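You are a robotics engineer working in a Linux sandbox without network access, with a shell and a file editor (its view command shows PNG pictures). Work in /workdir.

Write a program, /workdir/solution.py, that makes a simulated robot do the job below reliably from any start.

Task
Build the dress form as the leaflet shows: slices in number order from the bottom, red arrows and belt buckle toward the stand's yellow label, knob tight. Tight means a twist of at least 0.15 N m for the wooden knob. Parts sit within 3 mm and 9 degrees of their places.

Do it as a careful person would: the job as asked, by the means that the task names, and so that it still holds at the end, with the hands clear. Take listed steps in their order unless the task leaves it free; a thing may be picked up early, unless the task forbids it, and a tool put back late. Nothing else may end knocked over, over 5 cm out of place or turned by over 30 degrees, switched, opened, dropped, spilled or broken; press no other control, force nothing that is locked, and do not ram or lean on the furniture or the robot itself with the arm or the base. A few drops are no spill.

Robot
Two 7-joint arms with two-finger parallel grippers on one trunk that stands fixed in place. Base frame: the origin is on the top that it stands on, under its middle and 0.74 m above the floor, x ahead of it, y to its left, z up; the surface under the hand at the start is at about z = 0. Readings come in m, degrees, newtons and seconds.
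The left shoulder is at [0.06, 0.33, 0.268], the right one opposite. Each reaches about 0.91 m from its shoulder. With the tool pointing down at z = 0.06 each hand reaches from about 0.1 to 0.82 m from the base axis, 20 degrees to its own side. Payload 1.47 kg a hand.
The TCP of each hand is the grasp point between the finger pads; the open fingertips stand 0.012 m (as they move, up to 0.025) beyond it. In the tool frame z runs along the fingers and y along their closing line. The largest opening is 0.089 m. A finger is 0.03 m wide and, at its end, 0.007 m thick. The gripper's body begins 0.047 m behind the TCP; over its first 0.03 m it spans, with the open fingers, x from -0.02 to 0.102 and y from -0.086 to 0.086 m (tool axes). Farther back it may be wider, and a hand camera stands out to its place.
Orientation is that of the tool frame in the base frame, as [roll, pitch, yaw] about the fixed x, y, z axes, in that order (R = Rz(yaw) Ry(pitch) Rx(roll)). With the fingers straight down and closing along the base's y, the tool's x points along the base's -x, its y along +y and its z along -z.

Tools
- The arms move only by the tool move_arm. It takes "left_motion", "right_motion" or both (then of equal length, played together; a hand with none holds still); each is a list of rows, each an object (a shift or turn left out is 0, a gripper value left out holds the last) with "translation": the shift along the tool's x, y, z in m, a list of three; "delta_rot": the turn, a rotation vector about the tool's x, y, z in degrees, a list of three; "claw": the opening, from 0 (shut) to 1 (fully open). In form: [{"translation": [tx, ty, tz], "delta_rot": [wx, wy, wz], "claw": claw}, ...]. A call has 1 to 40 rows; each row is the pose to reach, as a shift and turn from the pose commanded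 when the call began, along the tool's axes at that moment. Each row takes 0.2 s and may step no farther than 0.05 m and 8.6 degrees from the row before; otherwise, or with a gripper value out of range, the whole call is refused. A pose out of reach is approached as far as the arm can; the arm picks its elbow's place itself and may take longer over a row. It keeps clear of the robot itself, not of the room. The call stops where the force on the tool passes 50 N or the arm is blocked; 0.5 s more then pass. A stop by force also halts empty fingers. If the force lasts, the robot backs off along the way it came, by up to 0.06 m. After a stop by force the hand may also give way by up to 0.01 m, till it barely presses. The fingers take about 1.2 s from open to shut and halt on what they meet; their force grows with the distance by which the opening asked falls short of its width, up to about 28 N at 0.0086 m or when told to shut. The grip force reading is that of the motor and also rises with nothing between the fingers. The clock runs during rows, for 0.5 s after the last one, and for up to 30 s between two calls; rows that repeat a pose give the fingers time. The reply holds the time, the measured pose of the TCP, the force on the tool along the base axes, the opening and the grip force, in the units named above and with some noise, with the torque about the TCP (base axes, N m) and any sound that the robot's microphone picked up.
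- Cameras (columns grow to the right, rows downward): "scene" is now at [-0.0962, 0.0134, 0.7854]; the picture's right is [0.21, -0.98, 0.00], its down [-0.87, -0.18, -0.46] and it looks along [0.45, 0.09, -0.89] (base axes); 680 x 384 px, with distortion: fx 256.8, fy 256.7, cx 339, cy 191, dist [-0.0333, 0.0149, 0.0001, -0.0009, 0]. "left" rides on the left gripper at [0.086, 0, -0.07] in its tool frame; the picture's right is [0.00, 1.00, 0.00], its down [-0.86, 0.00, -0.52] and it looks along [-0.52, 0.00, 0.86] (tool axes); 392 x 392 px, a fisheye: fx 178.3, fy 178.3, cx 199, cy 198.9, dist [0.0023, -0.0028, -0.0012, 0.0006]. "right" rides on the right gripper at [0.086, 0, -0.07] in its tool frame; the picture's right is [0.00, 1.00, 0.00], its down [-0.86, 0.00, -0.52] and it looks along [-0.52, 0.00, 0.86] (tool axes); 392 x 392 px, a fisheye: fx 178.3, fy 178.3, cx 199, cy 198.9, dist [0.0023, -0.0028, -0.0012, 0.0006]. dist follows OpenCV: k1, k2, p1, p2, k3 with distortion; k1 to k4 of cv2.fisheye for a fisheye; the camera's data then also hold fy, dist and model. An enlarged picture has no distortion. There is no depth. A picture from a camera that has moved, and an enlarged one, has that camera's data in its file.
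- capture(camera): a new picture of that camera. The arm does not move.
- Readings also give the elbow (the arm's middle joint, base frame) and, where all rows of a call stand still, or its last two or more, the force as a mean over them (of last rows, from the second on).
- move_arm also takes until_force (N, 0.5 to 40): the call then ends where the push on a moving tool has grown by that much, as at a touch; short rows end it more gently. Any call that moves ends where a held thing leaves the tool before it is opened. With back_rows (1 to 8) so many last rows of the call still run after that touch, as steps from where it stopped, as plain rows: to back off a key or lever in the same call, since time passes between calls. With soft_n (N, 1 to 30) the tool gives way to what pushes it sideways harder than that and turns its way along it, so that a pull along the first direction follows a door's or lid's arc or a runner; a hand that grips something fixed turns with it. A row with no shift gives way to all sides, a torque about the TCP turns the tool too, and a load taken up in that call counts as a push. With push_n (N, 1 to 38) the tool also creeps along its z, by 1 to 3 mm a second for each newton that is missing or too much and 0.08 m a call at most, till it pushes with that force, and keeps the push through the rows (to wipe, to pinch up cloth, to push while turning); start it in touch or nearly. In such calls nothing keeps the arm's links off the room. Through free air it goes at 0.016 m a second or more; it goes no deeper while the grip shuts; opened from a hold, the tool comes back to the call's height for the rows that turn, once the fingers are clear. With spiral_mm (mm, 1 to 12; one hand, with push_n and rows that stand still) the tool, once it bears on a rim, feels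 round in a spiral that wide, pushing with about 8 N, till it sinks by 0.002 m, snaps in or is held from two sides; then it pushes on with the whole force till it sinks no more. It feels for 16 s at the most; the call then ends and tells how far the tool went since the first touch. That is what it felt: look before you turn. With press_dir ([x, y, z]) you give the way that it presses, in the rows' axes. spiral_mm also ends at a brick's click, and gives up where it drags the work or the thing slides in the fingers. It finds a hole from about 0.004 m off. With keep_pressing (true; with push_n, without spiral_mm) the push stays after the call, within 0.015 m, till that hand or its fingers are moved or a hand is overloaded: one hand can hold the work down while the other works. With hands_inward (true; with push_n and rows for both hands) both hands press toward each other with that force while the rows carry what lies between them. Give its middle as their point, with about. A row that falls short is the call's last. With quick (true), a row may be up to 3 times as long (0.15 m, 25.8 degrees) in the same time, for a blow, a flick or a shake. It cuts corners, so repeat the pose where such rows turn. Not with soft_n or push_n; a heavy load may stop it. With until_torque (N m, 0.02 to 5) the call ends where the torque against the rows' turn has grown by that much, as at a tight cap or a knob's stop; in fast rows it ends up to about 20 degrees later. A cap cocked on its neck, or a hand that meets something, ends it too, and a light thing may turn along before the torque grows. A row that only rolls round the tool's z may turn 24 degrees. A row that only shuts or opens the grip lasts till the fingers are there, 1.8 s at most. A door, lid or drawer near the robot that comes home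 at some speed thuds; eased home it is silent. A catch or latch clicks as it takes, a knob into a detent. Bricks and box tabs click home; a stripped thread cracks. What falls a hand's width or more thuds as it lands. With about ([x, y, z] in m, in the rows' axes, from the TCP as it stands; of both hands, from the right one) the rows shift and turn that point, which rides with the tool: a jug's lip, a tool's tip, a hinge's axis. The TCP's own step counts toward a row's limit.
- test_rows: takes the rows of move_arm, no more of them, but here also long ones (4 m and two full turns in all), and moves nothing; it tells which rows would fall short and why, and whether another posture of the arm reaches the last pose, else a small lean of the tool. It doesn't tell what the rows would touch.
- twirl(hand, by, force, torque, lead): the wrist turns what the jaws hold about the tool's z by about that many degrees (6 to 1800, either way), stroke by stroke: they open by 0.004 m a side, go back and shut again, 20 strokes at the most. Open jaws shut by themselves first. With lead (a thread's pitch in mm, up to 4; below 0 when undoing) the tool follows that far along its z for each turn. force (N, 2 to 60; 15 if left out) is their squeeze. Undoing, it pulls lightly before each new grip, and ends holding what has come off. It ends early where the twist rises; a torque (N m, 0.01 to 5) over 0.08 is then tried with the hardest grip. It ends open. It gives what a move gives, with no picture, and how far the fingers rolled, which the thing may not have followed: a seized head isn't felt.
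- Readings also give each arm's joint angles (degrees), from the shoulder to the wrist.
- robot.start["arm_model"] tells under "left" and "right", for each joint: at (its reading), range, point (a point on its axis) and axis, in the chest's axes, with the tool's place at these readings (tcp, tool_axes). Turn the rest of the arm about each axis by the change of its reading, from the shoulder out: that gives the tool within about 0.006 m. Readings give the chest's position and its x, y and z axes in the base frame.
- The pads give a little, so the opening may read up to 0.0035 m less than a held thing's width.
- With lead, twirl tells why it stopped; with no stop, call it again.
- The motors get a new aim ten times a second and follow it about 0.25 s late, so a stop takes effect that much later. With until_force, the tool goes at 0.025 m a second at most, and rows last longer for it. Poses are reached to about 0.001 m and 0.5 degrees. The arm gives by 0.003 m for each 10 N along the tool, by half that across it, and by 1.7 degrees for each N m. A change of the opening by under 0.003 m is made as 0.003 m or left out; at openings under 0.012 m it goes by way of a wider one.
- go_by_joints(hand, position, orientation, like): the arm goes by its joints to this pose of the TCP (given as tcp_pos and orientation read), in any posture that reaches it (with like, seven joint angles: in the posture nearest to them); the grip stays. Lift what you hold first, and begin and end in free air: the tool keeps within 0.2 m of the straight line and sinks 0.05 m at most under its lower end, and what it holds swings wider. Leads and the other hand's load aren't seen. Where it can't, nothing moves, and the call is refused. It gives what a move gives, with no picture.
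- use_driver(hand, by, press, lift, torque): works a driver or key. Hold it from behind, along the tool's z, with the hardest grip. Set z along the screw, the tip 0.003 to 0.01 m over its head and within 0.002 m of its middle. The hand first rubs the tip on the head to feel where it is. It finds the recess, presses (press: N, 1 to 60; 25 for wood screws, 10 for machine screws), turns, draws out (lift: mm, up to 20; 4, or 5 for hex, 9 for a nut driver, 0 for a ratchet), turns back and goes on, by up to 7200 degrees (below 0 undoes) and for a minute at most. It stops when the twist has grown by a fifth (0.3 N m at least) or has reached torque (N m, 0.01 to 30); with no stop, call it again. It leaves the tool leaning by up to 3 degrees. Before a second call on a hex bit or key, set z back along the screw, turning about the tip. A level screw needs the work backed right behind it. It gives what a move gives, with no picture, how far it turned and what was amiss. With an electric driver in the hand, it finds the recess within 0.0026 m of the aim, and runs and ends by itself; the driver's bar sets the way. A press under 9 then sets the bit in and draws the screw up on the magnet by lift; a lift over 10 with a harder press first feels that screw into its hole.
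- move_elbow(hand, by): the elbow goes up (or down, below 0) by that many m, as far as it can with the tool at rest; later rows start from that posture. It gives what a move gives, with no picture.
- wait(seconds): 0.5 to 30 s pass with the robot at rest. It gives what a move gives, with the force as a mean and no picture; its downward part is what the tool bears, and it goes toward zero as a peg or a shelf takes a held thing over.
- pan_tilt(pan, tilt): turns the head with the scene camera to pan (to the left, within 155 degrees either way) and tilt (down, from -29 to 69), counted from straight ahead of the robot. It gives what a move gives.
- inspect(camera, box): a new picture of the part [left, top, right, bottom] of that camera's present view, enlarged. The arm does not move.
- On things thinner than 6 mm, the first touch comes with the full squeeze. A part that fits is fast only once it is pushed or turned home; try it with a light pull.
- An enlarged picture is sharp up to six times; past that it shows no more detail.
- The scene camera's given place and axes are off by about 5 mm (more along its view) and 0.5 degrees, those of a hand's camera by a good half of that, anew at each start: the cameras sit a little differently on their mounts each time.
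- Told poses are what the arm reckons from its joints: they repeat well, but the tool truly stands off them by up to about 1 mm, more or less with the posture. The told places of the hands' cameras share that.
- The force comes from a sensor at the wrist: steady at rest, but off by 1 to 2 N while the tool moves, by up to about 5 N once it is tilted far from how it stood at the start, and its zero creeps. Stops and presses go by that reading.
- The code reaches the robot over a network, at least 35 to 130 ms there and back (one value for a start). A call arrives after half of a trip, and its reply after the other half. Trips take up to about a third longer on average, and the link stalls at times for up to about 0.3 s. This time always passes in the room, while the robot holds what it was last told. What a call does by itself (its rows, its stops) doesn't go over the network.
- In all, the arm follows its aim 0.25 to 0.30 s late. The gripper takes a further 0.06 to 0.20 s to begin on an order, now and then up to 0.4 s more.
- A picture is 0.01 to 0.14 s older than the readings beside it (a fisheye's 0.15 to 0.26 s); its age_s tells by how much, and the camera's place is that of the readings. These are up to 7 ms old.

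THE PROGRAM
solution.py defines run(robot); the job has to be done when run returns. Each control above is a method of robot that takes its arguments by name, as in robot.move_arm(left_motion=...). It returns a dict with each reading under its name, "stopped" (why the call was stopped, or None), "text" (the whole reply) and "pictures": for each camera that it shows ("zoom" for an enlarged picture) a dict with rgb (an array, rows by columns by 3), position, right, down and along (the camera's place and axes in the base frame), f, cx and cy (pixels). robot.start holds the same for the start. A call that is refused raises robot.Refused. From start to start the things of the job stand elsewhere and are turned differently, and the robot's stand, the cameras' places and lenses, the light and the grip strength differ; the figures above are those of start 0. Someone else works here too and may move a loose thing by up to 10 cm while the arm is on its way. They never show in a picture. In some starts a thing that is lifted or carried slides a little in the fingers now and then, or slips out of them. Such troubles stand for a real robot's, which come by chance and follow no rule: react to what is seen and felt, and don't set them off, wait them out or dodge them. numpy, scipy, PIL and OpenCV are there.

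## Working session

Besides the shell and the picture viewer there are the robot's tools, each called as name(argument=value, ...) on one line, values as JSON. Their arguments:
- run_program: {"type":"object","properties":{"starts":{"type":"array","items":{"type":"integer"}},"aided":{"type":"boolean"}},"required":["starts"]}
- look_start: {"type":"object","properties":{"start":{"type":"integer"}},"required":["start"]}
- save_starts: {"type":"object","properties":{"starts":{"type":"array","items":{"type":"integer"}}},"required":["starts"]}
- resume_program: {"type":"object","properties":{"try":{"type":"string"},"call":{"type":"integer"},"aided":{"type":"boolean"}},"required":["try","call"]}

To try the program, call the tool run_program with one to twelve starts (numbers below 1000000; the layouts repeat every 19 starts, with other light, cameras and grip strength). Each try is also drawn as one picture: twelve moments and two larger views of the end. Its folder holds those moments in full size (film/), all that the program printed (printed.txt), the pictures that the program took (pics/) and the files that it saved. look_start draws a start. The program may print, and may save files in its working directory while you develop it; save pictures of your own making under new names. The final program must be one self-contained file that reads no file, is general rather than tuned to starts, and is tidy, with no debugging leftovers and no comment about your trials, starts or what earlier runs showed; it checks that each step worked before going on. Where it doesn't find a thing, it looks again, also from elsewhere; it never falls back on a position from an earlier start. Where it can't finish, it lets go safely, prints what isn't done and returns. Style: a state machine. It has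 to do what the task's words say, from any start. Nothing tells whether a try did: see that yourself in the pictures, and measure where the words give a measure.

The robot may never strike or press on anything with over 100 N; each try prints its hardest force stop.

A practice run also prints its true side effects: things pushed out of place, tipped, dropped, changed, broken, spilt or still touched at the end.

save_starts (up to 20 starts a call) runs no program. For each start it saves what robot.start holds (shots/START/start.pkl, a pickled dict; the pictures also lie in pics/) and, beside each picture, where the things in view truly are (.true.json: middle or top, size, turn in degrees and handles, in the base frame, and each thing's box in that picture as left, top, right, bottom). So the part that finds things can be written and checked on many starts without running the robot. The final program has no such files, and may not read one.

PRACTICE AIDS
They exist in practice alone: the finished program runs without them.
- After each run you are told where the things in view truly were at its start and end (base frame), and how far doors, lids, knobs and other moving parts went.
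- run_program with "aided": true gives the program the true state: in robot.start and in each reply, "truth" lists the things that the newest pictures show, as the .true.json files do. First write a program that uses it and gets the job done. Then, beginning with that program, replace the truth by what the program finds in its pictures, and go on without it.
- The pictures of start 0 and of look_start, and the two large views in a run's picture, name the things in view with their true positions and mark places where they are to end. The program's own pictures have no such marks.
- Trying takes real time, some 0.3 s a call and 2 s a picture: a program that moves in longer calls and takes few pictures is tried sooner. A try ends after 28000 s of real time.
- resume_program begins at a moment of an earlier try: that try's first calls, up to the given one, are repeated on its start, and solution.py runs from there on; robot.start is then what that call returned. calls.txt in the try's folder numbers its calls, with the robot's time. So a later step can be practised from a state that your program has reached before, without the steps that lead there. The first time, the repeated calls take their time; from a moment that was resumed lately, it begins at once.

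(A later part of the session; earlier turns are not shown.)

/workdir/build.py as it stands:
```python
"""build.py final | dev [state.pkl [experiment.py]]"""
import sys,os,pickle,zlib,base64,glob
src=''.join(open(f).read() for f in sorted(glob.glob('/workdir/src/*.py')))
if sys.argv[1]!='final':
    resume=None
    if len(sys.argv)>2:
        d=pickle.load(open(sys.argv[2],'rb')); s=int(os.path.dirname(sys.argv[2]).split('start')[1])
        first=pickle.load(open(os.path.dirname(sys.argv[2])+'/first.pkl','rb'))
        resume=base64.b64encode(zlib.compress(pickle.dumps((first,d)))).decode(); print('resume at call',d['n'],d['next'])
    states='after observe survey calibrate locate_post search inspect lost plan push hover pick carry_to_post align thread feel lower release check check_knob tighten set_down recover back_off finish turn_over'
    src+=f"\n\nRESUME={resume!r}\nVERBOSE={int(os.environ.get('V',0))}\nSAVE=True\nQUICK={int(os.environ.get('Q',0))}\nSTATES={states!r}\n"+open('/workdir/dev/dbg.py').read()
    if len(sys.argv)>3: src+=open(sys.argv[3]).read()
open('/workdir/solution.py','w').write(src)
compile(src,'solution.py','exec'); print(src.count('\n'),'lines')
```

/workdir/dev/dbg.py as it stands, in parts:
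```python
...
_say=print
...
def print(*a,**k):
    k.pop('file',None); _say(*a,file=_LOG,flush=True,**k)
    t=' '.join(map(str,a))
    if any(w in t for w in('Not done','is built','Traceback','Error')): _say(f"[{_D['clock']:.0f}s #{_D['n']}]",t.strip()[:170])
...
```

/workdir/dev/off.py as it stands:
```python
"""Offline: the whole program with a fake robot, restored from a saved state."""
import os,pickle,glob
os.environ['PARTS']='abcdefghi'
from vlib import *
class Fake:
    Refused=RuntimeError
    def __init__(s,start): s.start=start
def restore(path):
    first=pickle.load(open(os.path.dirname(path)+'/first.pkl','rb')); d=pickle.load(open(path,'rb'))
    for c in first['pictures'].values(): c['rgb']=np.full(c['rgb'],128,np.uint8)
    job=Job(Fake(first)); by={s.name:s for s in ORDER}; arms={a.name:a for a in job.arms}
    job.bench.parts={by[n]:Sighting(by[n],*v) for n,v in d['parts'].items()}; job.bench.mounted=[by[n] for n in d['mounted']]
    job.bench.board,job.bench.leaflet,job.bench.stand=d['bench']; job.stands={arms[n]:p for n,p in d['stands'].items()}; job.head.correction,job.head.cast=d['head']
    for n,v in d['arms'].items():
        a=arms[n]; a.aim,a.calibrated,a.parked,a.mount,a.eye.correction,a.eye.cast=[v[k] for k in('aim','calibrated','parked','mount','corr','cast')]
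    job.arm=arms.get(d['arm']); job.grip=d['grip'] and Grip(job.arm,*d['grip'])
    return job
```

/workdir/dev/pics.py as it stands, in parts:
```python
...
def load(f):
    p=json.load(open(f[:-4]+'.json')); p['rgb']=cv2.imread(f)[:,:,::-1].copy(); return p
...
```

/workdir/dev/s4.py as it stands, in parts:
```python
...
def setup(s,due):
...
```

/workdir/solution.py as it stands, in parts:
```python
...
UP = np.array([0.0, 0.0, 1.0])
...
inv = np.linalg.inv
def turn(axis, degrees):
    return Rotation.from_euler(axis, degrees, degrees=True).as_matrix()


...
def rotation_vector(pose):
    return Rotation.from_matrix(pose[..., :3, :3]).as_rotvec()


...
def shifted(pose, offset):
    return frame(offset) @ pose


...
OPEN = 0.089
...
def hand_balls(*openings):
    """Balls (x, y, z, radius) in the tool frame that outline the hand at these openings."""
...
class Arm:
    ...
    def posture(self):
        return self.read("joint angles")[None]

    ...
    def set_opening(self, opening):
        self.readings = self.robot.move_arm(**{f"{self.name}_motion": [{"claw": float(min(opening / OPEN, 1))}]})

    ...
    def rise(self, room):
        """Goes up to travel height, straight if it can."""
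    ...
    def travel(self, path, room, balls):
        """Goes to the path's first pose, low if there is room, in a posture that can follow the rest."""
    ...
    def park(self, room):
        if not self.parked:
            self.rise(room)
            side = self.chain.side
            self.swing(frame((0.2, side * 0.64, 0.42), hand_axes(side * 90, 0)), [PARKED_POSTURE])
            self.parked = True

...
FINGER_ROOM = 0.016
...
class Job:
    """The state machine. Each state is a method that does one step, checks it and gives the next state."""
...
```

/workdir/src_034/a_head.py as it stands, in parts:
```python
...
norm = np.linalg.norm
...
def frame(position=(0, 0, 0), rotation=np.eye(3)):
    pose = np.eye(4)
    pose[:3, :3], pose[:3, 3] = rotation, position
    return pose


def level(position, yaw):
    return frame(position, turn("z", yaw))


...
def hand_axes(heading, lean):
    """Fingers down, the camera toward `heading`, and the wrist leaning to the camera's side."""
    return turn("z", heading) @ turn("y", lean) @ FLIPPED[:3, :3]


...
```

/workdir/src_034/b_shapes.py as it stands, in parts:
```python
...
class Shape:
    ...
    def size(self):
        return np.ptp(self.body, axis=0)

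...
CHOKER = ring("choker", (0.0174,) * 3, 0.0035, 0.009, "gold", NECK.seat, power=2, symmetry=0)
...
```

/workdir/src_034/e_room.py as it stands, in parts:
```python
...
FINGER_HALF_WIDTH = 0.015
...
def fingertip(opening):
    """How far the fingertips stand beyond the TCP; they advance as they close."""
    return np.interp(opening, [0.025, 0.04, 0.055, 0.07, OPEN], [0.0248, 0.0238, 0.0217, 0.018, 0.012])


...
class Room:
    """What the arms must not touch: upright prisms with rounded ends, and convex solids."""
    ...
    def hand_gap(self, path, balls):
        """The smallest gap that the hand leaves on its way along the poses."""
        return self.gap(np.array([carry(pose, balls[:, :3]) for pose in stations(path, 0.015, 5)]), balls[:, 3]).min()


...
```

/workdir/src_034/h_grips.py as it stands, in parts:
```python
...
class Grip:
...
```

View /workdir/view/a.png

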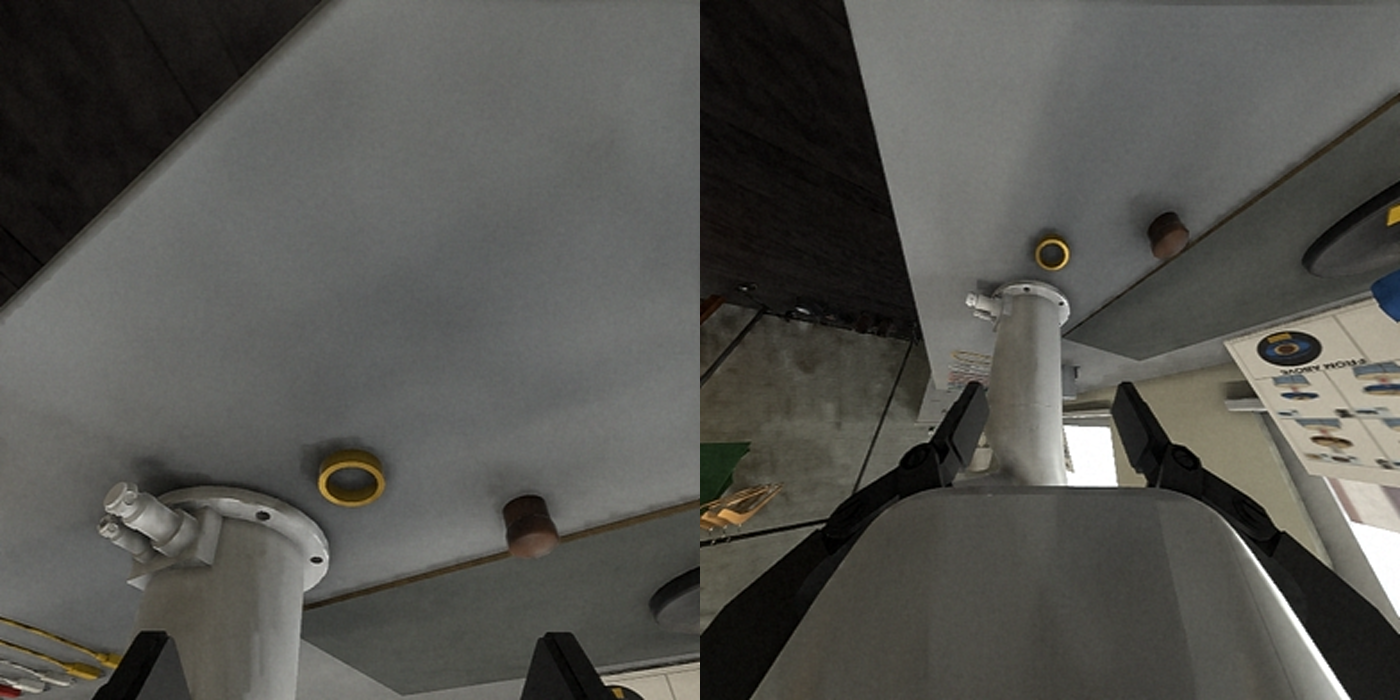

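```bash
cd /workdir; grep -l "fell short" runs/02[0-3]*/log.txt; grep -B6 -A2 "fell short" runs/02[1-3]*/log.txt | cut -c1-230 | head -60; ls dev; 
```

```text
runs/021_start4/log.txt
runs/021_start4/log.txt-   grip right lean 38 head -42
runs/021_start4/log.txt-[531s #314] hover slice 4 a1
runs/021_start4/log.txt-   #317 observe True q0.84 [168.  316.1   0.9] y-43.5 t0.0 ERR [0.4 0.5 0.9] y0 t0
runs/021_start4/log.txt-   final [168.3 315.9   1.1] y-43.2 t0.0 q0.84 ERR [0.6 0.3 1.1] y1 t0
runs/021_start4/log.txt-[538s #317] pick slice 4 a1
runs/021_start4/log.txt-   #319 move_arm right {'until_force': 8} F[-0.6, -0.1, 0.3] T[-0.02, -0.1, -0.04] w0.0677  
runs/021_start4/log.txt:   TROUBLE the right hand fell short 
runs/021_start4/log.txt-      at [177.2 310.4  98.9] y136.7 t142.0 [73.6 35.7 -2.9 96.1 55.1 45.3 75.1]
runs/021_start4/log.txt-[541s #319] recover slice 4 a2
--
runs/021_start4/log.txt-   grip left lean 38 head -43
runs/021_start4/log.txt-[556s #328] hover slice 4 a2
runs/021_start4/log.txt-   #332 observe True q0.84 [167.4 316.    0.9] y-43.5 t0.0 ERR [-0.2  0.4  0.9] y1 t0
runs/021_start4/log.txt-   final [167.8 315.6   1.1] y-43.2 t0.0 q0.84 ERR [0.1 0.  1.1] y1 t0
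runs/021_start4/log.txt-[562s #332] pick slice 4 a2
runs/021_start4/log.txt-   #334 move_arm left {'until_force': 8} F[-0.6, 0.0, 0.1] T[0.0, -0.07, -0.02] w0.0677  
runs/021_start4/log.txt:   TROUBLE the left hand fell short 
runs/021_start4/log.txt-      at [176.9 310.4  98.4] y136.9 t142.0 [ 80.2 -41.3 -56.4 163.9 -32.4  87.9  15.6]
runs/021_start4/log.txt-[565s #334] recover slice 4 a3
--
runs/021_start4/log.txt-   grip left lean 38 head -24
runs/021_start4/log.txt-[605s #353] hover slice 4 a4
runs/021_start4/log.txt-   #355 observe True q0.85 [165.4 357.3   0.6] y-23.7 t0.0 ERR [-0.8  0.1  0.6] y0 t0
runs/021_start4/log.txt-   final [165.9 357.1   0.9] y-23.5 t0.0 q0.84 ERR [-0.3 -0.1  0.9] y0 t0
runs/021_start4/log.txt-[608s #355] pick slice 4 a4
runs/021_start4/log.txt-   #357 move_arm left {'until_force': 8} F[-0.1, 0.3, -0.1] T[-0.02, 0.0, 0.04] w0.068  
runs/021_start4/log.txt:   TROUBLE the left hand fell short 
runs/021_start4/log.txt-      at [175.3 355.3  99.2] y156.5 t141.9 [ 68.5 -53.  -65.5 162.8 -39.3  96.   23.8]
runs/021_start4/log.txt-[610s #357] recover slice 4 a5
b1.py
col.py
corr.pkl
dbg.py
e1.py
e2.py
e3.py
e4.py
e5.py
e6.py
ed.py
fp.py
g1.py
k1.py
k2.py
kin0.py
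lg.sh
lib0.py
m1.py
mos.py
off.py
ov.py
p1.py
p2.py
p3.py
p4.py
pics.py
poses.pkl
prof.py
q1.py
q2.py
q3.py
r1.py
r2.py
r3.py
r4.py
r5.py
r6.py
r7.py
r8.py
rs.py
s1.py
s2.py
s3.py
s4.py
s5.py
show.py
st.py
v1.py
v2.py
v3.py
v4.py
v5.py
v6.py
v7.py
v8.py
vlib.py
x_belt.py
x_drag.py
x_drop.py
x_flip.py
x_knob.py
x_neck.py
x_one.py
```

```bash
cd /workdir/dev; cat > s5.py <<'E'
from s4 import *
job=setup(11,CHOKER); b=job.bench; P=b.parts[CHOKER].pose
full=b.room(without=CHOKER,margin=0.0015)
w=CHOKER.size[0]
for idx in (5,6,7):
    room=Room(); room.solids=[]; room.prisms=[full.prisms[idx-3]]; room.own_prisms=1
    print(np.round(room.prisms[0],3))
    for lean,offset in [(0,0),(28,.007),(38,.008),(45,.008),(55,.01),(-25,.006),(-35,.007),(-45,.008),(-55,.01)]:
        row=[]
        for h in range(0,360,15):
            axes=hand_axes(0,lean); corner=axes@(np.sign(lean)*FINGER_HALF_WIDTH,0,fingertip(w))
            tool=level(P[:3,3],h)@frame((np.sign(lean)*offset,0,0.0015)-corner,axes); g=Grip(job.arms[1],tool,w,None)
            row.append(round(1000*room.hand_gap(g.approach,g.balls)))
        print(f'{lean:4d}',' '.join(f'{v:4d}' for v in row))
E
python s5.py
```

```text
[ 0.06  -0.33   1.     0.     0.     0.083 -1.     0.085]
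   0  -26  -27  -24  -23  -18   -5    1    4   -1   -8  -21  -23  -26  -27  -24  -23  -18  -11   -7   -6   -9  -12  -21  -23
  28  -29  -25  -21  -14  -12   -6    1    4   -1   -8  -13  -14  -23  -26  -30  -30  -26  -42  -45  -45  -45  -32  -28  -30
  38  -30  -28  -12  -12   -8   -2    5    8    3   -4  -10  -12  -16  -29  -32  -35  -34  -36  -61  -64  -53  -30  -35  -34
  45  -34  -23  -11  -10   -6    1    7   11    5   -2   -8  -11  -12  -29  -34  -38  -38  -36  -58  -67  -51  -36  -39  -36
  55  -35  -14   -9   -6   -1    7   13   17   11    4   -3   -8  -10  -20  -42  -43  -48  -48  -55  -63  -48  -48  -48  -43
 -25  -24  -27  -29  -28  -24  -24  -16  -17  -19  -24  -25  -29  -29  -25  -22  -15  -13   -8   -1    3   -3  -10  -14  -15
 -35  -20  -28  -31  -33  -31  -28  -27  -28  -28  -28  -32  -33  -29  -26  -14  -13  -10   -4    3    6    1   -6  -11  -13
 -45  -12  -29  -34  -38  -38  -36  -36  -36  -36  -36  -39  -36  -34  -23  -11  -10   -6    1    7   11    5   -2   -8  -11
 -55  -10  -20  -42  -43  -45  -43  -55  -55  -55  -44  -45  -43  -35  -14   -9   -6   -1    7   13   17   11    4   -3   -8
[ 0.06  -0.33   1.     0.     0.     0.055 -1.     0.2  ]
   0  -17  -20  -15   -4    3   -6  -11  -12   -9   -4    3   -8  -17  -20  -15   -4    0  -24  -48  -60  -40  -16   -2   -8
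  28  -22   -9    7   14   16   22   29   32   27   20   15   14    1  -14  -25  -27  -37  -52  -63  -69  -59  -48  -33  -27
  38  -18   -1   16   16   20   26   33   36   31   24   18   16   12   -7  -23  -34  -40  -61  -77  -94  -71  -54  -34  -31
  45  -14    5   17   18   22   29   35   39   33   26   20   17   16   -1  -21  -36  -39  -63  -85  -85  -79  -54  -40  -32
  55   -7   14   19   22   27   35   41   45   39   32   25   20   18    8  -14  -36  -49  -58  -79  -73  -72  -51  -47  -29
 -25   -2  -16  -24  -23  -33  -48  -56  -59  -52  -46  -29  -25  -22  -12    3   13    4   -9  -15  -13  -14   -5    9   13
 -35    8   -9  -24  -32  -40  -55  -75  -87  -67  -51  -33  -31  -20   -4   14   15   16   12   12   13   11   13   17   15
 -45   16   -1  -21  -36  -39  -63  -81  -85  -78  -55  -40  -32  -14    5   17   18   22   29   35   39   33   26   20   17
 -55   18    8  -14  -36  -49  -57  -82  -75  -75  -50  -47  -29   -7   14   19   22   27   35   41   45   39   32   25   20
[ 0.06  -0.33   1.     0.     0.     0.105  0.19   0.36 ]
   0  -56  -55  -53  -53  -53  -54  -54  -54  -54  -53  -53  -53  -54  -56  -55  -54  -53  -53  -53  -53  -53  -53  -53  -54
  28  -50  -33  -26  -16  -14  -11   -6   -4   -8  -12  -15  -18  -29  -38  -55  -72  -81 -106 -131 -137 -122  -98  -73  -66
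  38  -38  -21  -12   -1    6   12   18   20   16   10    4   -3  -16  -25  -45  -61  -74  -98 -122 -133 -113  -91  -65  -60
  45  -29  -13   -1   11   20   27   33   36   32   25   17    8   -6  -15  -37  -51  -67  -86 -105 -112  -98  -85  -58  -51
  55  -16    3   15   27   38   47   51   54   50   45   34   24   11   -2  -24  -34  -53  -64  -79  -84  -73  -64  -46  -34
 -25  -35  -45  -59  -72  -83 -109 -135 -135 -127 -100  -78  -67  -54  -41  -35  -33  -46  -59  -64  -63  -64  -55  -41  -29
 -35  -28  -32  -51  -68  -76 -101 -128 -129 -119  -93  -68  -64  -45  -30  -24  -27  -34  -38  -38  -37  -39  -37  -32  -24
 -45  -15  -21  -40  -55  -67  -86 -105 -112  -98  -85  -58  -55  -32  -21  -16  -17  -17  -15  -12  -10  -13  -16  -17  -17
 -55   -7  -13  -27  -39  -53  -64  -79  -84  -73  -64  -43  -39  -18  -11   -5    0    6   11   15   17   14    9    4   -2
```

```bash
cd /workdir; cat > dev/x_probe.py <<'E'


def run(robot):
    import pickle
    np.set_printoptions(suppress=True,linewidth=200)
    job=Job(robot); L,R=job.arms; room=Room()
    L.park(room)
    out=[]; w=CHOKER.size[0]; first=0
    def tool_at(p,h,lean,offset):
        axes=hand_axes(0,lean); corner=axes@(np.sign(lean)*FINGER_HALF_WIDTH,0,fingertip(w))
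        return level(p,h)@frame((np.sign(lean)*offset,0,0.0015)-corner,axes)
    R.set_opening(w+FINGER_ROOM)
    for p0,h,lean,off in (((0.10,-0.17,0),75,45,.008),((0.10,-0.17,0),255,-55,.01),((0.0,-0.2,0),135,38,.008),((0.22,-0.3,0),0,38,.008),((0.22,-0.3,0),45,38,.008),((0.22,-0.3,0),90,0,0),((0.22,-0.3,0),180,-45,0.008),((0.22,-0.3,0),0,15,0)):
        start=shifted(tool_at(p0,h,lean,off),0.08*UP)
        try: R.travel([start],room,hand_balls(OPEN))
        except Trouble as t: print('no',p0,h,lean,t); continue
        for bearing in ((45,75,103,125) if p0[0]<0.15 else (-30,0,30,60)):
            for r in (0.13,0.115,0.107,0.1,0.09):
                p=np.array([0.06,-0.33,0])+r*turn('z',bearing)[:,0]; T=tool_at(p,h,lean,off)
                rows=[]
                for P in (shifted(T,0.08*UP),shifted(T,0.05*UP),shifted(T,0.025*UP),T):
                    row=inv(R.aim)@P; rows.append({"translation": row[:3, 3].tolist(), "delta_rot": np.degrees(rotation_vector(row)).tolist()})
                t=robot.test_rows(right_motion=rows)['text']
                out.append((p,h,lean,T,R.posture[0],t))
        try: R.rise(room)
        except Trouble as t: print('rise',t)
    pickle.dump(out,open('probe.pkl','wb'))
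    _say(out[0][-1][:600])
E
Q=1 python build.py dev; cat dev/x_probe.py >> solution.py
```

```text
1903 lines
```

run_program(starts=[13])

```text
start 13: the program ran to its end; ended at 45 s after 116 calls; force stops 0; side effects: none; picture: runs/035_start13/film.png
truly, at the start (base frame, m): dress form stand middle [0.286, 0.07, 0.138], turned -90.0 degrees; hem slice middle [0.298, -0.055, 0.015], turned -81.0 degrees; thigh slice middle [0.393, 0.195, 0.015], turned -104.0 degrees; hip slice middle [0.299, -0.16, 0.015], turned -85.0 degrees; high hip slice middle [0.166, 0.038, 0.015], turned 169.0 degrees; waist slice middle [0.179, -0.082, 0.015], turned 99.0 degrees; rib slice middle [0.219, 0.187, 0.015], turned -180.0 degrees; low bust slice middle [0.387, -0.159, 0.015], turned -104.0 degrees; high bust slice middle [0.39, 0.427, 0.014], turned -161.0 degrees; chest slice middle [0.389, -0.055, 0.015], turned -72.0 degrees; shoulder slice middle [0.296, 0.195, 0.015], turned -97.0 degrees; miniature belt middle [0.445, 0.337, 0.011], turned 4.0 degrees; neck block middle [0.272, 0.41, 0.016], turned 169.0 degrees; miniature choker middle [0.411, -0.243, 0.011], turned -138.0 degrees; wooden knob middle [0.31, -0.298, 0.014], turned -4.0 degrees; dress form leaflet middle [0.566, 0.039, 0.133], turned -90.0 degrees
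truly, at the end (base frame, m): dress form stand middle [0.286, 0.07, 0.138], turned -90.0 degrees; hem slice middle [0.298, -0.055, 0.015], turned -81.0 degrees; thigh slice middle [0.393, 0.195, 0.015], turned -104.0 degrees; hip slice middle [0.299, -0.16, 0.015], turned -85.0 degrees; high hip slice middle [0.166, 0.038, 0.015], turned 169.0 degrees; waist slice middle [0.179, -0.082, 0.015], turned 99.0 degrees; rib slice middle [0.219, 0.187, 0.015], turned -180.0 degrees; low bust slice middle [0.387, -0.159, 0.015], turned -104.0 degrees; high bust slice middle [0.39, 0.427, 0.014], turned -161.0 degrees; chest slice middle [0.389, -0.055, 0.015], turned -72.0 degrees; shoulder slice middle [0.296, 0.195, 0.015], turned -97.0 degrees; miniature belt middle [0.445, 0.337, 0.011], turned 4.0 degrees; neck block middle [0.272, 0.41, 0.016], turned 169.0 degrees; miniature choker middle [0.411, -0.243, 0.011], turned -138.0 degrees; wooden knob middle [0.31, -0.298, 0.014], turned -4.0 degrees; blue denim shorts middle [0.331, 0.606, 0.033], its own corners (two of the hem, then the upper outer ends) [[0.404, 0.667, 0.001], [0.287, 0.652, 0.001], [0.28, 0.586, 0.003], [0.453, 0.541, 0.006]], the middle of its top edge [0.291, 0.51, 0.001], 24% lying open
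every row is in reach
```

```bash
cd /workdir; cp final_034.py solution.py; sed -n 505,620p runs/034_start56/calls.txt | tr '\n' ';'; ls runs/034_start56/pics | grep png | tail -75 | tr '\n' ' '; cat runs/034_start56/printed.txt
```

```text
505 832.2 s move_arm;506 832.3 s inspect;507 833.8 s move_arm;508 836.6 s move_arm;509 839.0 s move_arm;510 840.5 s move_arm;511 841.5 s move_arm;512 842.9 s move_arm;513 845.0 s move_arm;514 848.0 s move_arm;515 849.5 s move_arm;516 849.6 s inspect;517 850.9 s move_arm;518 852.1 s move_arm;519 853.3 s move_arm;520 856.4 s move_arm;521 858.5 s move_arm;522 859.3 s move_arm;523 860.6 s move_arm;524 861.4 s move_arm;525 863.5 s move_arm;526 864.8 s move_arm;527 865.8 s move_arm;528 867.2 s move_arm;529 867.3 s inspect;530 868.2 s move_arm;531 871.4 s go_by_joints;532 875.2 s move_arm;533 877.9 s move_arm;534 879.1 s move_arm;535 879.2 s inspect;536 884.3 s move_arm;537 886.5 s go_by_joints;538 890.1 s go_by_joints;539 893.4 s move_arm;540 893.5 s inspect;541 895.0 s move_arm;542 897.6 s move_arm;543 899.9 s move_arm;544 901.3 s move_arm;545 902.4 s move_arm;546 903.8 s move_arm;547 906.2 s move_arm;548 907.6 s move_arm;549 909.0 s move_arm;550 909.1 s inspect;551 910.5 s move_arm;552 911.7 s move_arm;553 912.9 s move_arm;554 915.2 s move_arm;555 916.0 s move_arm;556 917.9 s move_arm;557 919.1 s move_arm;558 920.2 s move_arm;559 921.6 s move_arm;560 921.7 s inspect;561 922.6 s move_arm;562 925.5 s go_by_joints;563 929.0 s move_arm;564 929.0 s inspect;565 933.7 s move_arm;566 933.8 s inspect;567 937.4 s move_arm;568 938.7 s move_arm;569 938.8 s inspect;570 941.9 s move_arm;571 943.1 s move_arm;572 943.2 s inspect;573 946.3 s move_arm;574 946.4 s inspect;575 947.9 s move_arm;576 950.7 s move_arm;577 953.0 s move_arm;578 954.4 s move_arm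;579 955.5 s move_arm;580 957.0 s move_arm;581 959.2 s move_arm;582 961.2 s move_arm;583 962.0 s move_arm;584 963.7 s move_arm;585 964.7 s move_arm;586 966.5 s move_arm;587 968.3 s go_by_joints;588 969.4 s pan_tilt;589 969.5 s inspect;590 969.6 s inspect;591 969.7 s inspect;592 969.8 s inspect;593 969.9 s inspect;594 970.0 s inspect;595 970.1 s inspect;596 970.2 s inspect;597 970.3 s inspect;598 970.5 s inspect;599 975.3 s move_arm;600 975.4 s inspect;601 977.3 s move_arm;602 979.5 s go_by_joints;603 983.2 s move_arm;604 984.5 s move_arm;605 984.5 s inspect;606 986.4 s move_arm;607 988.0 s go_by_joints;608 990.9 s move_arm;609 990.9 s inspect;610 992.8 s move_arm;611 994.9 s go_by_joints;612 996.8 s go_by_joints;613 999.1 s move_arm;614 999.2 s inspect;615 1001.1 s move_arm;616 1003.8 s go_by_joints;617 1008.3 s move_arm;618 1008.4 s inspect;619 1010.3 s move_arm;620 1011.8 s go_by_joints;750_zoom.png 755_zoom.png 759_zoom.png 764_zoom.png 768_zoom.png 772_zoom.png 776_zoom.png 780_zoom.png 785_zoom.png 790_zoom.png 796_zoom.png 797_zoom.png 798_zoom.png 800_zoom.png 801_zoom.png 803_zoom.png 804_zoom.png 813_zoom.png 814_zoom.png 815_zoom.png 816_zoom.png 817_zoom.png 818_zoom.png 819_zoom.png 820_zoom.png 821_zoom.png 822_zoom.png 824_zoom.png 828_zoom.png 832_zoom.png 837_zoom.png 841_zoom.png 846_zoom.png 850_zoom.png 854_zoom.png 858_zoom.png 862_zoom.png 867_zoom.png 872_zoom.png 877_zoom.png 878_zoom.png 880_zoom.png 882_zoom.png 883_zoom.png 885_zoom.png 886_zoom.png 895_zoom.png 896_zoom.png 897_zoom.png 898_zoom.png 899_zoom.png 900_zoom.png 901_zoom.png 902_zoom.png 903_zoom.png 904_zoom.png 906_zoom.png 910_zoom.png 914_zoom.png 919_zoom.png 923_zoom.png 927_zoom.png 932_zoom.png 936_zoom.png 940_zoom.png 944_zoom.png 949_zoom.png 954_zoom.png 959_zoom.png 960_zoom.png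 961_zoom.png 963_zoom.png 964_zoom.png 966_zoom.png 967_zoom.png Not done: knob, tightening the knob; knob is not on the stand.
```

```bash
cd /workdir/dev; cat ../runs/035_start13/log.txt; python - <<'E'
from off import *
out=pickle.load(open('/workdir/runs/035_start13/probe.pkl','rb'))
w=CHOKER.size[0]; balls=hand_balls(w+FINGER_ROOM)
full=Room(); 
def one(i):
    room=Room(); room.solids=[]; room.prisms=[full.prisms[i]]; room.own_prisms=1; return room
for p,h,lean,T,post,t in out:
    d=p-(0.06,-0.33,0)
    print(h,lean,round(np.degrees(np.arctan2(d[1],d[0]))),round(norm(d),3),[round(1000*one(i).hand_gap([shifted(T,0.08*UP),T],balls)) for i in (1,2,3,4)],t[:170].replace('\n',' '))
E
```

```text
no (0.1, -0.17, 0) 255 -55 the right arm has no way there
no (0.22, -0.3, 0) 90 0 the right arm has no way there
no (0.22, -0.3, 0) 0 15 the right arm has no way there
75 45 45 0.13 [118, 22, 50, 49] every row is in reach
75 45 45 0.115 [111, 8, 36, 35] every row is in reach
75 45 45 0.107 [107, 0, 28, 27] every row is in reach
75 45 45 0.1 [104, -7, 21, 20] every row is in reach
75 45 45 0.09 [101, -16, 12, 10] right hand would fall short: row 2, 3, 4 (row 2: the arm would meet the robot's body; short by 0.023 m and 0.0 degrees; another posture of the arm reaches the last pose)
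75 45 75 0.13 [54, 37, 65, 59] every row is in reach
75 45 75 0.115 [53, 23, 51, 44] every row is in reach
75 45 75 0.107 [53, 15, 43, 36] every row is in reach
75 45 75 0.1 [53, 8, 36, 29] every row is in reach
75 45 75 0.09 [54, -1, 27, 19] every row is in reach
75 45 103 0.13 [-8, 23, 51, 50] every row is in reach
75 45 103 0.115 [-1, 9, 37, 35] every row is in reach
75 45 103 0.107 [4, 1, 29, 28] every row is in reach
75 45 103 0.1 [8, -6, 22, 21] every row is in reach
75 45 103 0.09 [15, -15, 13, 11] every row is in reach
75 45 125 0.13 [-41, 15, 43, 38] every row is in reach
75 45 125 0.115 [-26, 0, 28, 24] every row is in reach
75 45 125 0.107 [-18, -8, 20, 16] right hand would fall short: row 2, 3, 4 (row 2: the arm would meet the robot's body; short by 0.02 m and 0.0 degrees; another posture of the arm reaches the last pose)
75 45 125 0.1 [-11, -15, 13, 10] right hand would fall short: row 2, 3, 4 (row 2: the arm would meet the robot's body; short by 0.025 m and 0.0 degrees; another posture of the arm reaches the last pose)
75 45 125 0.09 [-1, -25, 3, 0] right hand would fall short: row 1, 2, 3, 4 (row 1: the arm would meet the robot's body; short by 0.018 m and 0.0 degrees; no clear posture reaches the last pose from her
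135 38 45 0.13 [30, -13, 15, -3] right hand would fall short: row 4 (row 4: the arm would meet the robot's body; short by 0.022 m and 0.0 degrees; no clear posture reaches the last pose from here; it doe
135 38 45 0.115 [37, -25, 3, -15] right hand would fall short: row 1, 2, 3, 4 (row 1: the arm would meet the robot's body; short by 0.03 m and 0.0 degrees; no clear posture reaches the last pose from here
135 38 45 0.107 [41, -29, -3, -21] right hand would fall short: row 1, 2, 3, 4 (row 1: the arm would meet the robot's body; short by 0.047 m and 0.0 degrees; no clear posture reaches the last pose from her
135 38 45 0.1 [45, -29, -8, -26] right hand would fall short: row 1, 2, 3, 4 (row 1: the arm would meet the robot's body; short by 0.069 m and 0.0 degrees; no clear posture reaches the last pose from her
135 38 45 0.09 [51, -38, -15, -32] right hand would fall short: row 1, 2, 3, 4 (row 1: the arm would meet the robot's body; short by 0.076 m and 0.0 degrees; no clear posture reaches the last pose from her
135 38 75 0.13 [-11, 11, 39, 21] every row is in reach
135 38 75 0.115 [4, -4, 24, 6] every row is in reach
135 38 75 0.107 [12, -12, 16, -1] every row is in reach
135 38 75 0.1 [19, -19, 9, -8] right hand would fall short: row 2, 3, 4 (row 2: the arm would meet the robot's body; short by 0.023 m and 0.0 degrees; another posture of the arm reaches the last pose)
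135 38 75 0.09 [29, -29, -1, -18] right hand would fall short: row 1, 2, 3, 4 (row 1: the arm would meet the robot's body; short by 0.028 m and 0.0 degrees; no clear posture reaches the last pose from her
135 38 103 0.13 [15, 19, 47, 33] every row is in reach
135 38 103 0.115 [25, 4, 32, 19] every row is in reach
135 38 103 0.107 [30, -3, 25, 11] every row is in reach
135 38 103 0.1 [35, -10, 18, 4] right hand would fall short: row 2, 3, 4 (row 2: the arm would meet the robot's body; short by 0.026 m and 0.0 degrees; another posture of the arm reaches the last pose)
135 38 103 0.09 [42, -20, 8, -6] right hand would fall short: row 1, 2, 3, 4 (row 1: the arm would meet the robot's body; short by 0.007 m and 0.0 degrees; no clear posture reaches the last pose from her
135 38 125 0.13 [62, 30, 58, 42] every row is in reach
135 38 125 0.115 [64, 15, 43, 27] every row is in reach
135 38 125 0.107 [66, 8, 36, 19] every row is in reach
135 38 125 0.1 [68, 1, 29, 12] right hand would fall short: row 2, 3, 4 (row 2: the arm would meet the robot's body; short by 0.026 m and 0.0 degrees; another posture of the arm reaches the last pose)
135 38 125 0.09 [71, -9, 19, 2] right hand would fall short: row 1, 2, 3, 4 (row 1: the arm would meet the robot's body; short by 0.005 m and 0.0 degrees; no clear posture reaches the last pose from her
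0 38 -30 0.13 [347, 20, 48, 34] every row is in reach
0 38 -30 0.115 [334, 5, 33, 19] every row is in reach
0 38 -30 0.107 [327, -3, 25, 12] right hand would fall short: row 2, 3, 4 (row 2: the arm would meet the robot's body; short by 0.021 m and 0.0 degrees; another posture of the arm reaches the last pose)
0 38 -30 0.1 [320, -9, 19, 5] right hand would fall short: row 2, 3, 4 (row 2: the arm would meet the robot's body; short by 0.027 m and 0.0 degrees; no clear posture reaches the last pose from here; 
0 38 -30 0.09 [312, -19, 9, -5] right hand would fall short: row 1, 2, 3, 4 (row 1: the arm would meet the robot's body; short by 0.016 m and 0.0 degrees; no clear posture reaches the last pose from her
0 38 0 0.13 [305, 35, 63, 43] every row is in reach
0 38 0 0.115 [296, 20, 48, 28] every row is in reach
0 38 0 0.107 [291, 12, 40, 20] every row is in reach
0 38 0 0.1 [287, 6, 34, 13] every row is in reach
0 38 0 0.09 [281, -4, 24, 3] right hand would fall short: row 2, 3, 4 (row 2: the arm would meet the robot's body; short by 0.023 m and 0.0 degrees; another posture of the arm reaches the last pose)
0 38 30 0.13 [241, 20, 48, 34] every row is in reach
0 38 30 0.115 [240, 5, 33, 19] every row is in reach
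0 38 30 0.107 [240, -3, 25, 12] right hand would fall short: row 2, 3, 4 (row 2: the arm would meet the robot's body; short by 0.021 m and 0.0 degrees; another posture of the arm reaches the last pose)
0 38 30 0.1 [240, -9, 19, 5] right hand would fall short: row 2, 3, 4 (row 2: the arm would meet the robot's body; short by 0.027 m and 0.0 degrees; no clear posture reaches the last pose from here; 
0 38 30 0.09 [238, -19, 9, -5] right hand would fall short: row 1, 2, 3, 4 (row 1: the arm would meet the robot's body; short by 0.009 m and 0.0 degrees; no clear posture reaches the last pose from her
0 38 60 0.13 [175, 11, 39, 21] every row is in reach
0 38 60 0.115 [182, -4, 24, 6] every row is in reach
0 38 60 0.107 [186, -12, 16, -1] right hand would fall short: row 2, 3, 4 (row 2: the arm would meet the robot's body; short by 0.024 m and 0.0 degrees; no clear posture reaches the last pose from here)
0 38 60 0.1 [188, -19, 9, -8] right hand would fall short: row 1, 2, 3, 4 (row 1: the arm would meet the robot's body; short by 0.017 m and 0.0 degrees; no clear posture reaches the last pose from her
0 38 60 0.09 [192, -29, -1, -18] right hand would fall short: row 1, 2, 3, 4 (row 1: the arm would meet the robot's body; short by 0.035 m and 0.0 degrees; no clear posture reaches the last pose from her
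45 38 -30 0.13 [308, 6, 34, 12] every row is in reach
45 38 -30 0.115 [294, -7, 21, 0] right hand would fall short: row 2, 3, 4 (row 2: the arm would meet the robot's body; short by 0.026 m and 0.0 degrees; no clear posture reaches the last pose from here)
45 38 -30 0.107 [286, -13, 15, -8] right hand would fall short: row 1, 2, 3, 4 (row 1: the arm would meet the robot's body; short by 0.019 m and 0.0 degrees; no clear posture reaches the last pose from her
45 38 -30 0.1 [279, -19, 9, -15] right hand would fall short: row 1, 2, 3, 4 (row 1: the arm would meet the robot's body; short by 0.03 m and 0.0 degrees; no clear posture reaches the last pose from here
45 38 -30 0.09 [270, -29, -1, -22] right hand would fall short: row 1, 2, 3, 4 (row 1: the arm would meet the robot's body; short by 0.04 m and 0.0 degrees; no clear posture reaches the last pose from here
45 38 0 0.13 [262, 14, 42, 28] every row is in reach
45 38 0 0.115 [253, -1, 27, 13] right hand would fall short: row 2, 3, 4 (row 2: the arm would meet the robot's body; short by 0.02 m and 0.0 degrees; another posture of the arm reaches the last pose)
45 38 0 0.107 [249, -9, 19, 5] right hand would fall short: row 2, 3, 4 (row 2: the arm would meet the robot's body; short by 0.028 m and 0.0 degrees; no clear posture reaches the last pose from here; 
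45 38 0 0.1 [245, -15, 13, -1] right hand would fall short: row 1, 2, 3, 4 (row 1: the arm would meet the robot's body; short by 0.004 m and 0.0 degrees; no clear posture reaches the last pose from her
45 38 0 0.09 [240, -25, 3, -11] right hand would fall short: row 1, 2, 3, 4 (row 1: the arm would meet the robot's body; short by 0.014 m and 0.0 degrees; no clear posture reaches the last pose from her
45 38 30 0.13 [201, 28, 56, 40] every row is in reach
45 38 30 0.115 [198, 13, 41, 25] every row is in reach
45 38 30 0.107 [197, 5, 33, 17] every row is in reach
45 38 30 0.1 [196, -1, 27, 10] every row is in reach
45 38 30 0.09 [195, -11, 17, 1] right hand would fall short: row 2, 3, 4 (row 2: the arm would meet the robot's body; short by 0.024 m and 0.0 degrees; another posture of the arm reaches the last pose)
45 38 60 0.13 [133, 28, 56, 40] every row is in reach
45 38 60 0.115 [139, 13, 41, 25] every row is in reach
45 38 60 0.107 [142, 5, 33, 17] every row is in reach
45 38 60 0.1 [145, -1, 27, 10] every row is in reach
45 38 60 0.09 [150, -11, 17, 1] right hand would fall short: row 2, 3, 4 (row 2: the arm would meet the robot's body; short by 0.025 m and 0.0 degrees; another posture of the arm reaches the last pose)
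180 -45 -30 0.13 [352, 22, 50, 8] every row is in reach
180 -45 -30 0.115 [338, 8, 36, -7] every row is in reach
180 -45 -30 0.107 [331, 0, 28, -15] right hand would fall short: row 2, 3, 4 (row 2: the arm would meet the robot's body; short by 0.016 m and 0.0 degrees; another posture of the arm reaches the last pose)
180 -45 -30 0.1 [325, -7, 21, -22] right hand would fall short: row 2, 3, 4 (row 2: the arm would meet the robot's body; short by 0.024 m and 0.0 degrees; another posture of the arm reaches the last pose)
180 -45 -30 0.09 [316, -16, 12, -32] right hand would fall short: row 1, 2, 3, 4 (row 1: the arm would meet the robot's body; short by 0.011 m and 0.0 degrees; no clear posture reaches the last pose from her
180 -45 0 0.13 [307, 37, 64, 14] every row is in reach
180 -45 0 0.115 [299, 23, 49, -1] every row is in reach
180 -45 0 0.107 [295, 15, 41, -9] every row is in reach
180 -45 0 0.1 [291, 8, 34, -16] every row is in reach
180 -45 0 0.09 [286, -1, 24, -26] right hand would fall short: row 2, 3, 4 (row 2: the arm would meet the robot's body; short by 0.017 m and 0.0 degrees; another posture of the arm reaches the last pose)
180 -45 30 0.13 [243, 22, 50, 8] every row is in reach
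180 -45 30 0.115 [242, 8, 36, -7] every row is in reach
180 -45 30 0.107 [241, 0, 28, -15] right hand would fall short: row 2, 3, 4 (row 2: the arm would meet the robot's body; short by 0.016 m and 0.0 degrees; another posture of the arm reaches the last pose)
180 -45 30 0.1 [241, -7, 21, -22] right hand would fall short: row 2, 3, 4 (row 2: the arm would meet the robot's body; short by 0.024 m and 0.0 degrees; another posture of the arm reaches the last pose)
180 -45 30 0.09 [241, -16, 12, -32] right hand would fall short: row 1, 2, 3, 4 (row 1: the arm would meet the robot's body; short by 0.007 m and 0.0 degrees; no clear posture reaches the last pose from her
180 -45 60 0.13 [177, 13, 41, 7] every row is in reach
180 -45 60 0.115 [184, -2, 26, -8] every row is in reach
180 -45 60 0.107 [188, -10, 18, -16] right hand would fall short: row 2, 3, 4 (row 2: the arm would meet the robot's body; short by 0.023 m and 0.0 degrees; another posture of the arm reaches the last pose)
180 -45 60 0.1 [192, -17, 11, -23] right hand would fall short: row 1, 2, 3, 4 (row 1: the arm would meet the robot's body; short by 0.013 m and 0.0 degrees; no clear posture reaches the last pose from her
180 -45 60 0.09 [197, -27, 1, -33] right hand would fall short: row 1, 2, 3, 4 (row 1: the arm would meet the robot's body; short by 0.03 m and 0.0 degrees; no clear posture reaches the last pose from here
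```

```bash
cd /workdir; python - <<'E'
import cv2,numpy as np,json,glob,os
fs=sorted(int(os.path.basename(f)[:3]) for f in glob.glob('/workdir/runs/034_start56/pics/*_zoom.png'))
calls=[l.split() for l in open('/workdir/runs/034_start56/calls.txt')]
ins=[(int(c[0]),c[1]) for c in calls if c[-1]=='inspect']
print(len(fs),len(ins))
sel=[(f,c) for f,c in zip(fs,ins) if 425<c[0]<590 and not 0]
ims=[]
for n,c in sel:
    p=json.load(open(f'/workdir/runs/034_start56/pics/{n}_zoom.json'))
    if p['position'][2]>0.7: continue
    im=cv2.imread(f'/workdir/runs/034_start56/pics/{n}_zoom.png')
    print(n,c,np.round(p['position'],3),np.round(p['along'],2))
    im=cv2.resize(im,(300,300)); cv2.putText(im,f'{n} #{c[0]}',(5,20),0,0.7,(0,255,255),2); ims.append(im)
ims=ims[-15:]
while len(ims)%5: ims.append(0*ims[0])
cv2.imwrite('/workdir/view/a.png',np.vstack([np.hstack(ims[i:i+5]) for i in range(0,len(ims),5)]))
E
```

```text
235 235
502 (449, '755.6') [0.35  0.191 0.144] [-0.   -0.59 -0.81]
504 (451, '757.2') [0.358 0.18  0.197] [-0.05 -0.51 -0.86]
529 (476, '785.8') [0.35  0.191 0.144] [ 0.   -0.59 -0.81]
531 (478, '787.6') [0.359 0.179 0.198] [-0.05 -0.51 -0.86]
542 (488, '804.3') [0.337 0.056 0.385] [-0.   -0.52 -0.86]
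552 (498, '818.3') [0.338 0.055 0.407] [-0.01 -0.52 -0.86]
556 (502, '824.5') [0.325 0.382 0.145] [ 0.   -0.59 -0.81]
561 (506, '832.3') [0.348 0.365 0.202] [-0.15 -0.49 -0.86]
571 (516, '849.6') [ 0.423 -0.032  0.388] [-0.52  0.   -0.86]
584 (529, '867.3') [ 0.42  -0.03   0.431] [-0.51 -0.   -0.86]
591 (535, '879.2') [ 0.191 -0.173  0.142] [-0.    0.59 -0.81]
596 (540, '893.5') [ 0.246 -0.038  0.21 ] [-0.25 -0.26 -0.93]
606 (550, '909.1') [0.41  0.013 0.385] [-0.44 -0.26 -0.86]
616 (560, '921.7') [0.409 0.011 0.427] [-0.44 -0.25 -0.86]
621 (564, '929.0') [ 0.391 -0.446  0.151] [ 0.    0.59 -0.81]
623 (566, '933.8') [ 0.335 -0.187  0.354] [ 0.    0.83 -0.56]
626 (569, '938.8') [ 0.492 -0.031  0.353] [-0.83  0.   -0.56]
629 (572, '943.2') [ 0.483 -0.351  0.153] [-0.59  0.   -0.8 ]
631 (574, '946.4') [ 0.478 -0.35   0.209] [-0.52  0.01 -0.85]
```

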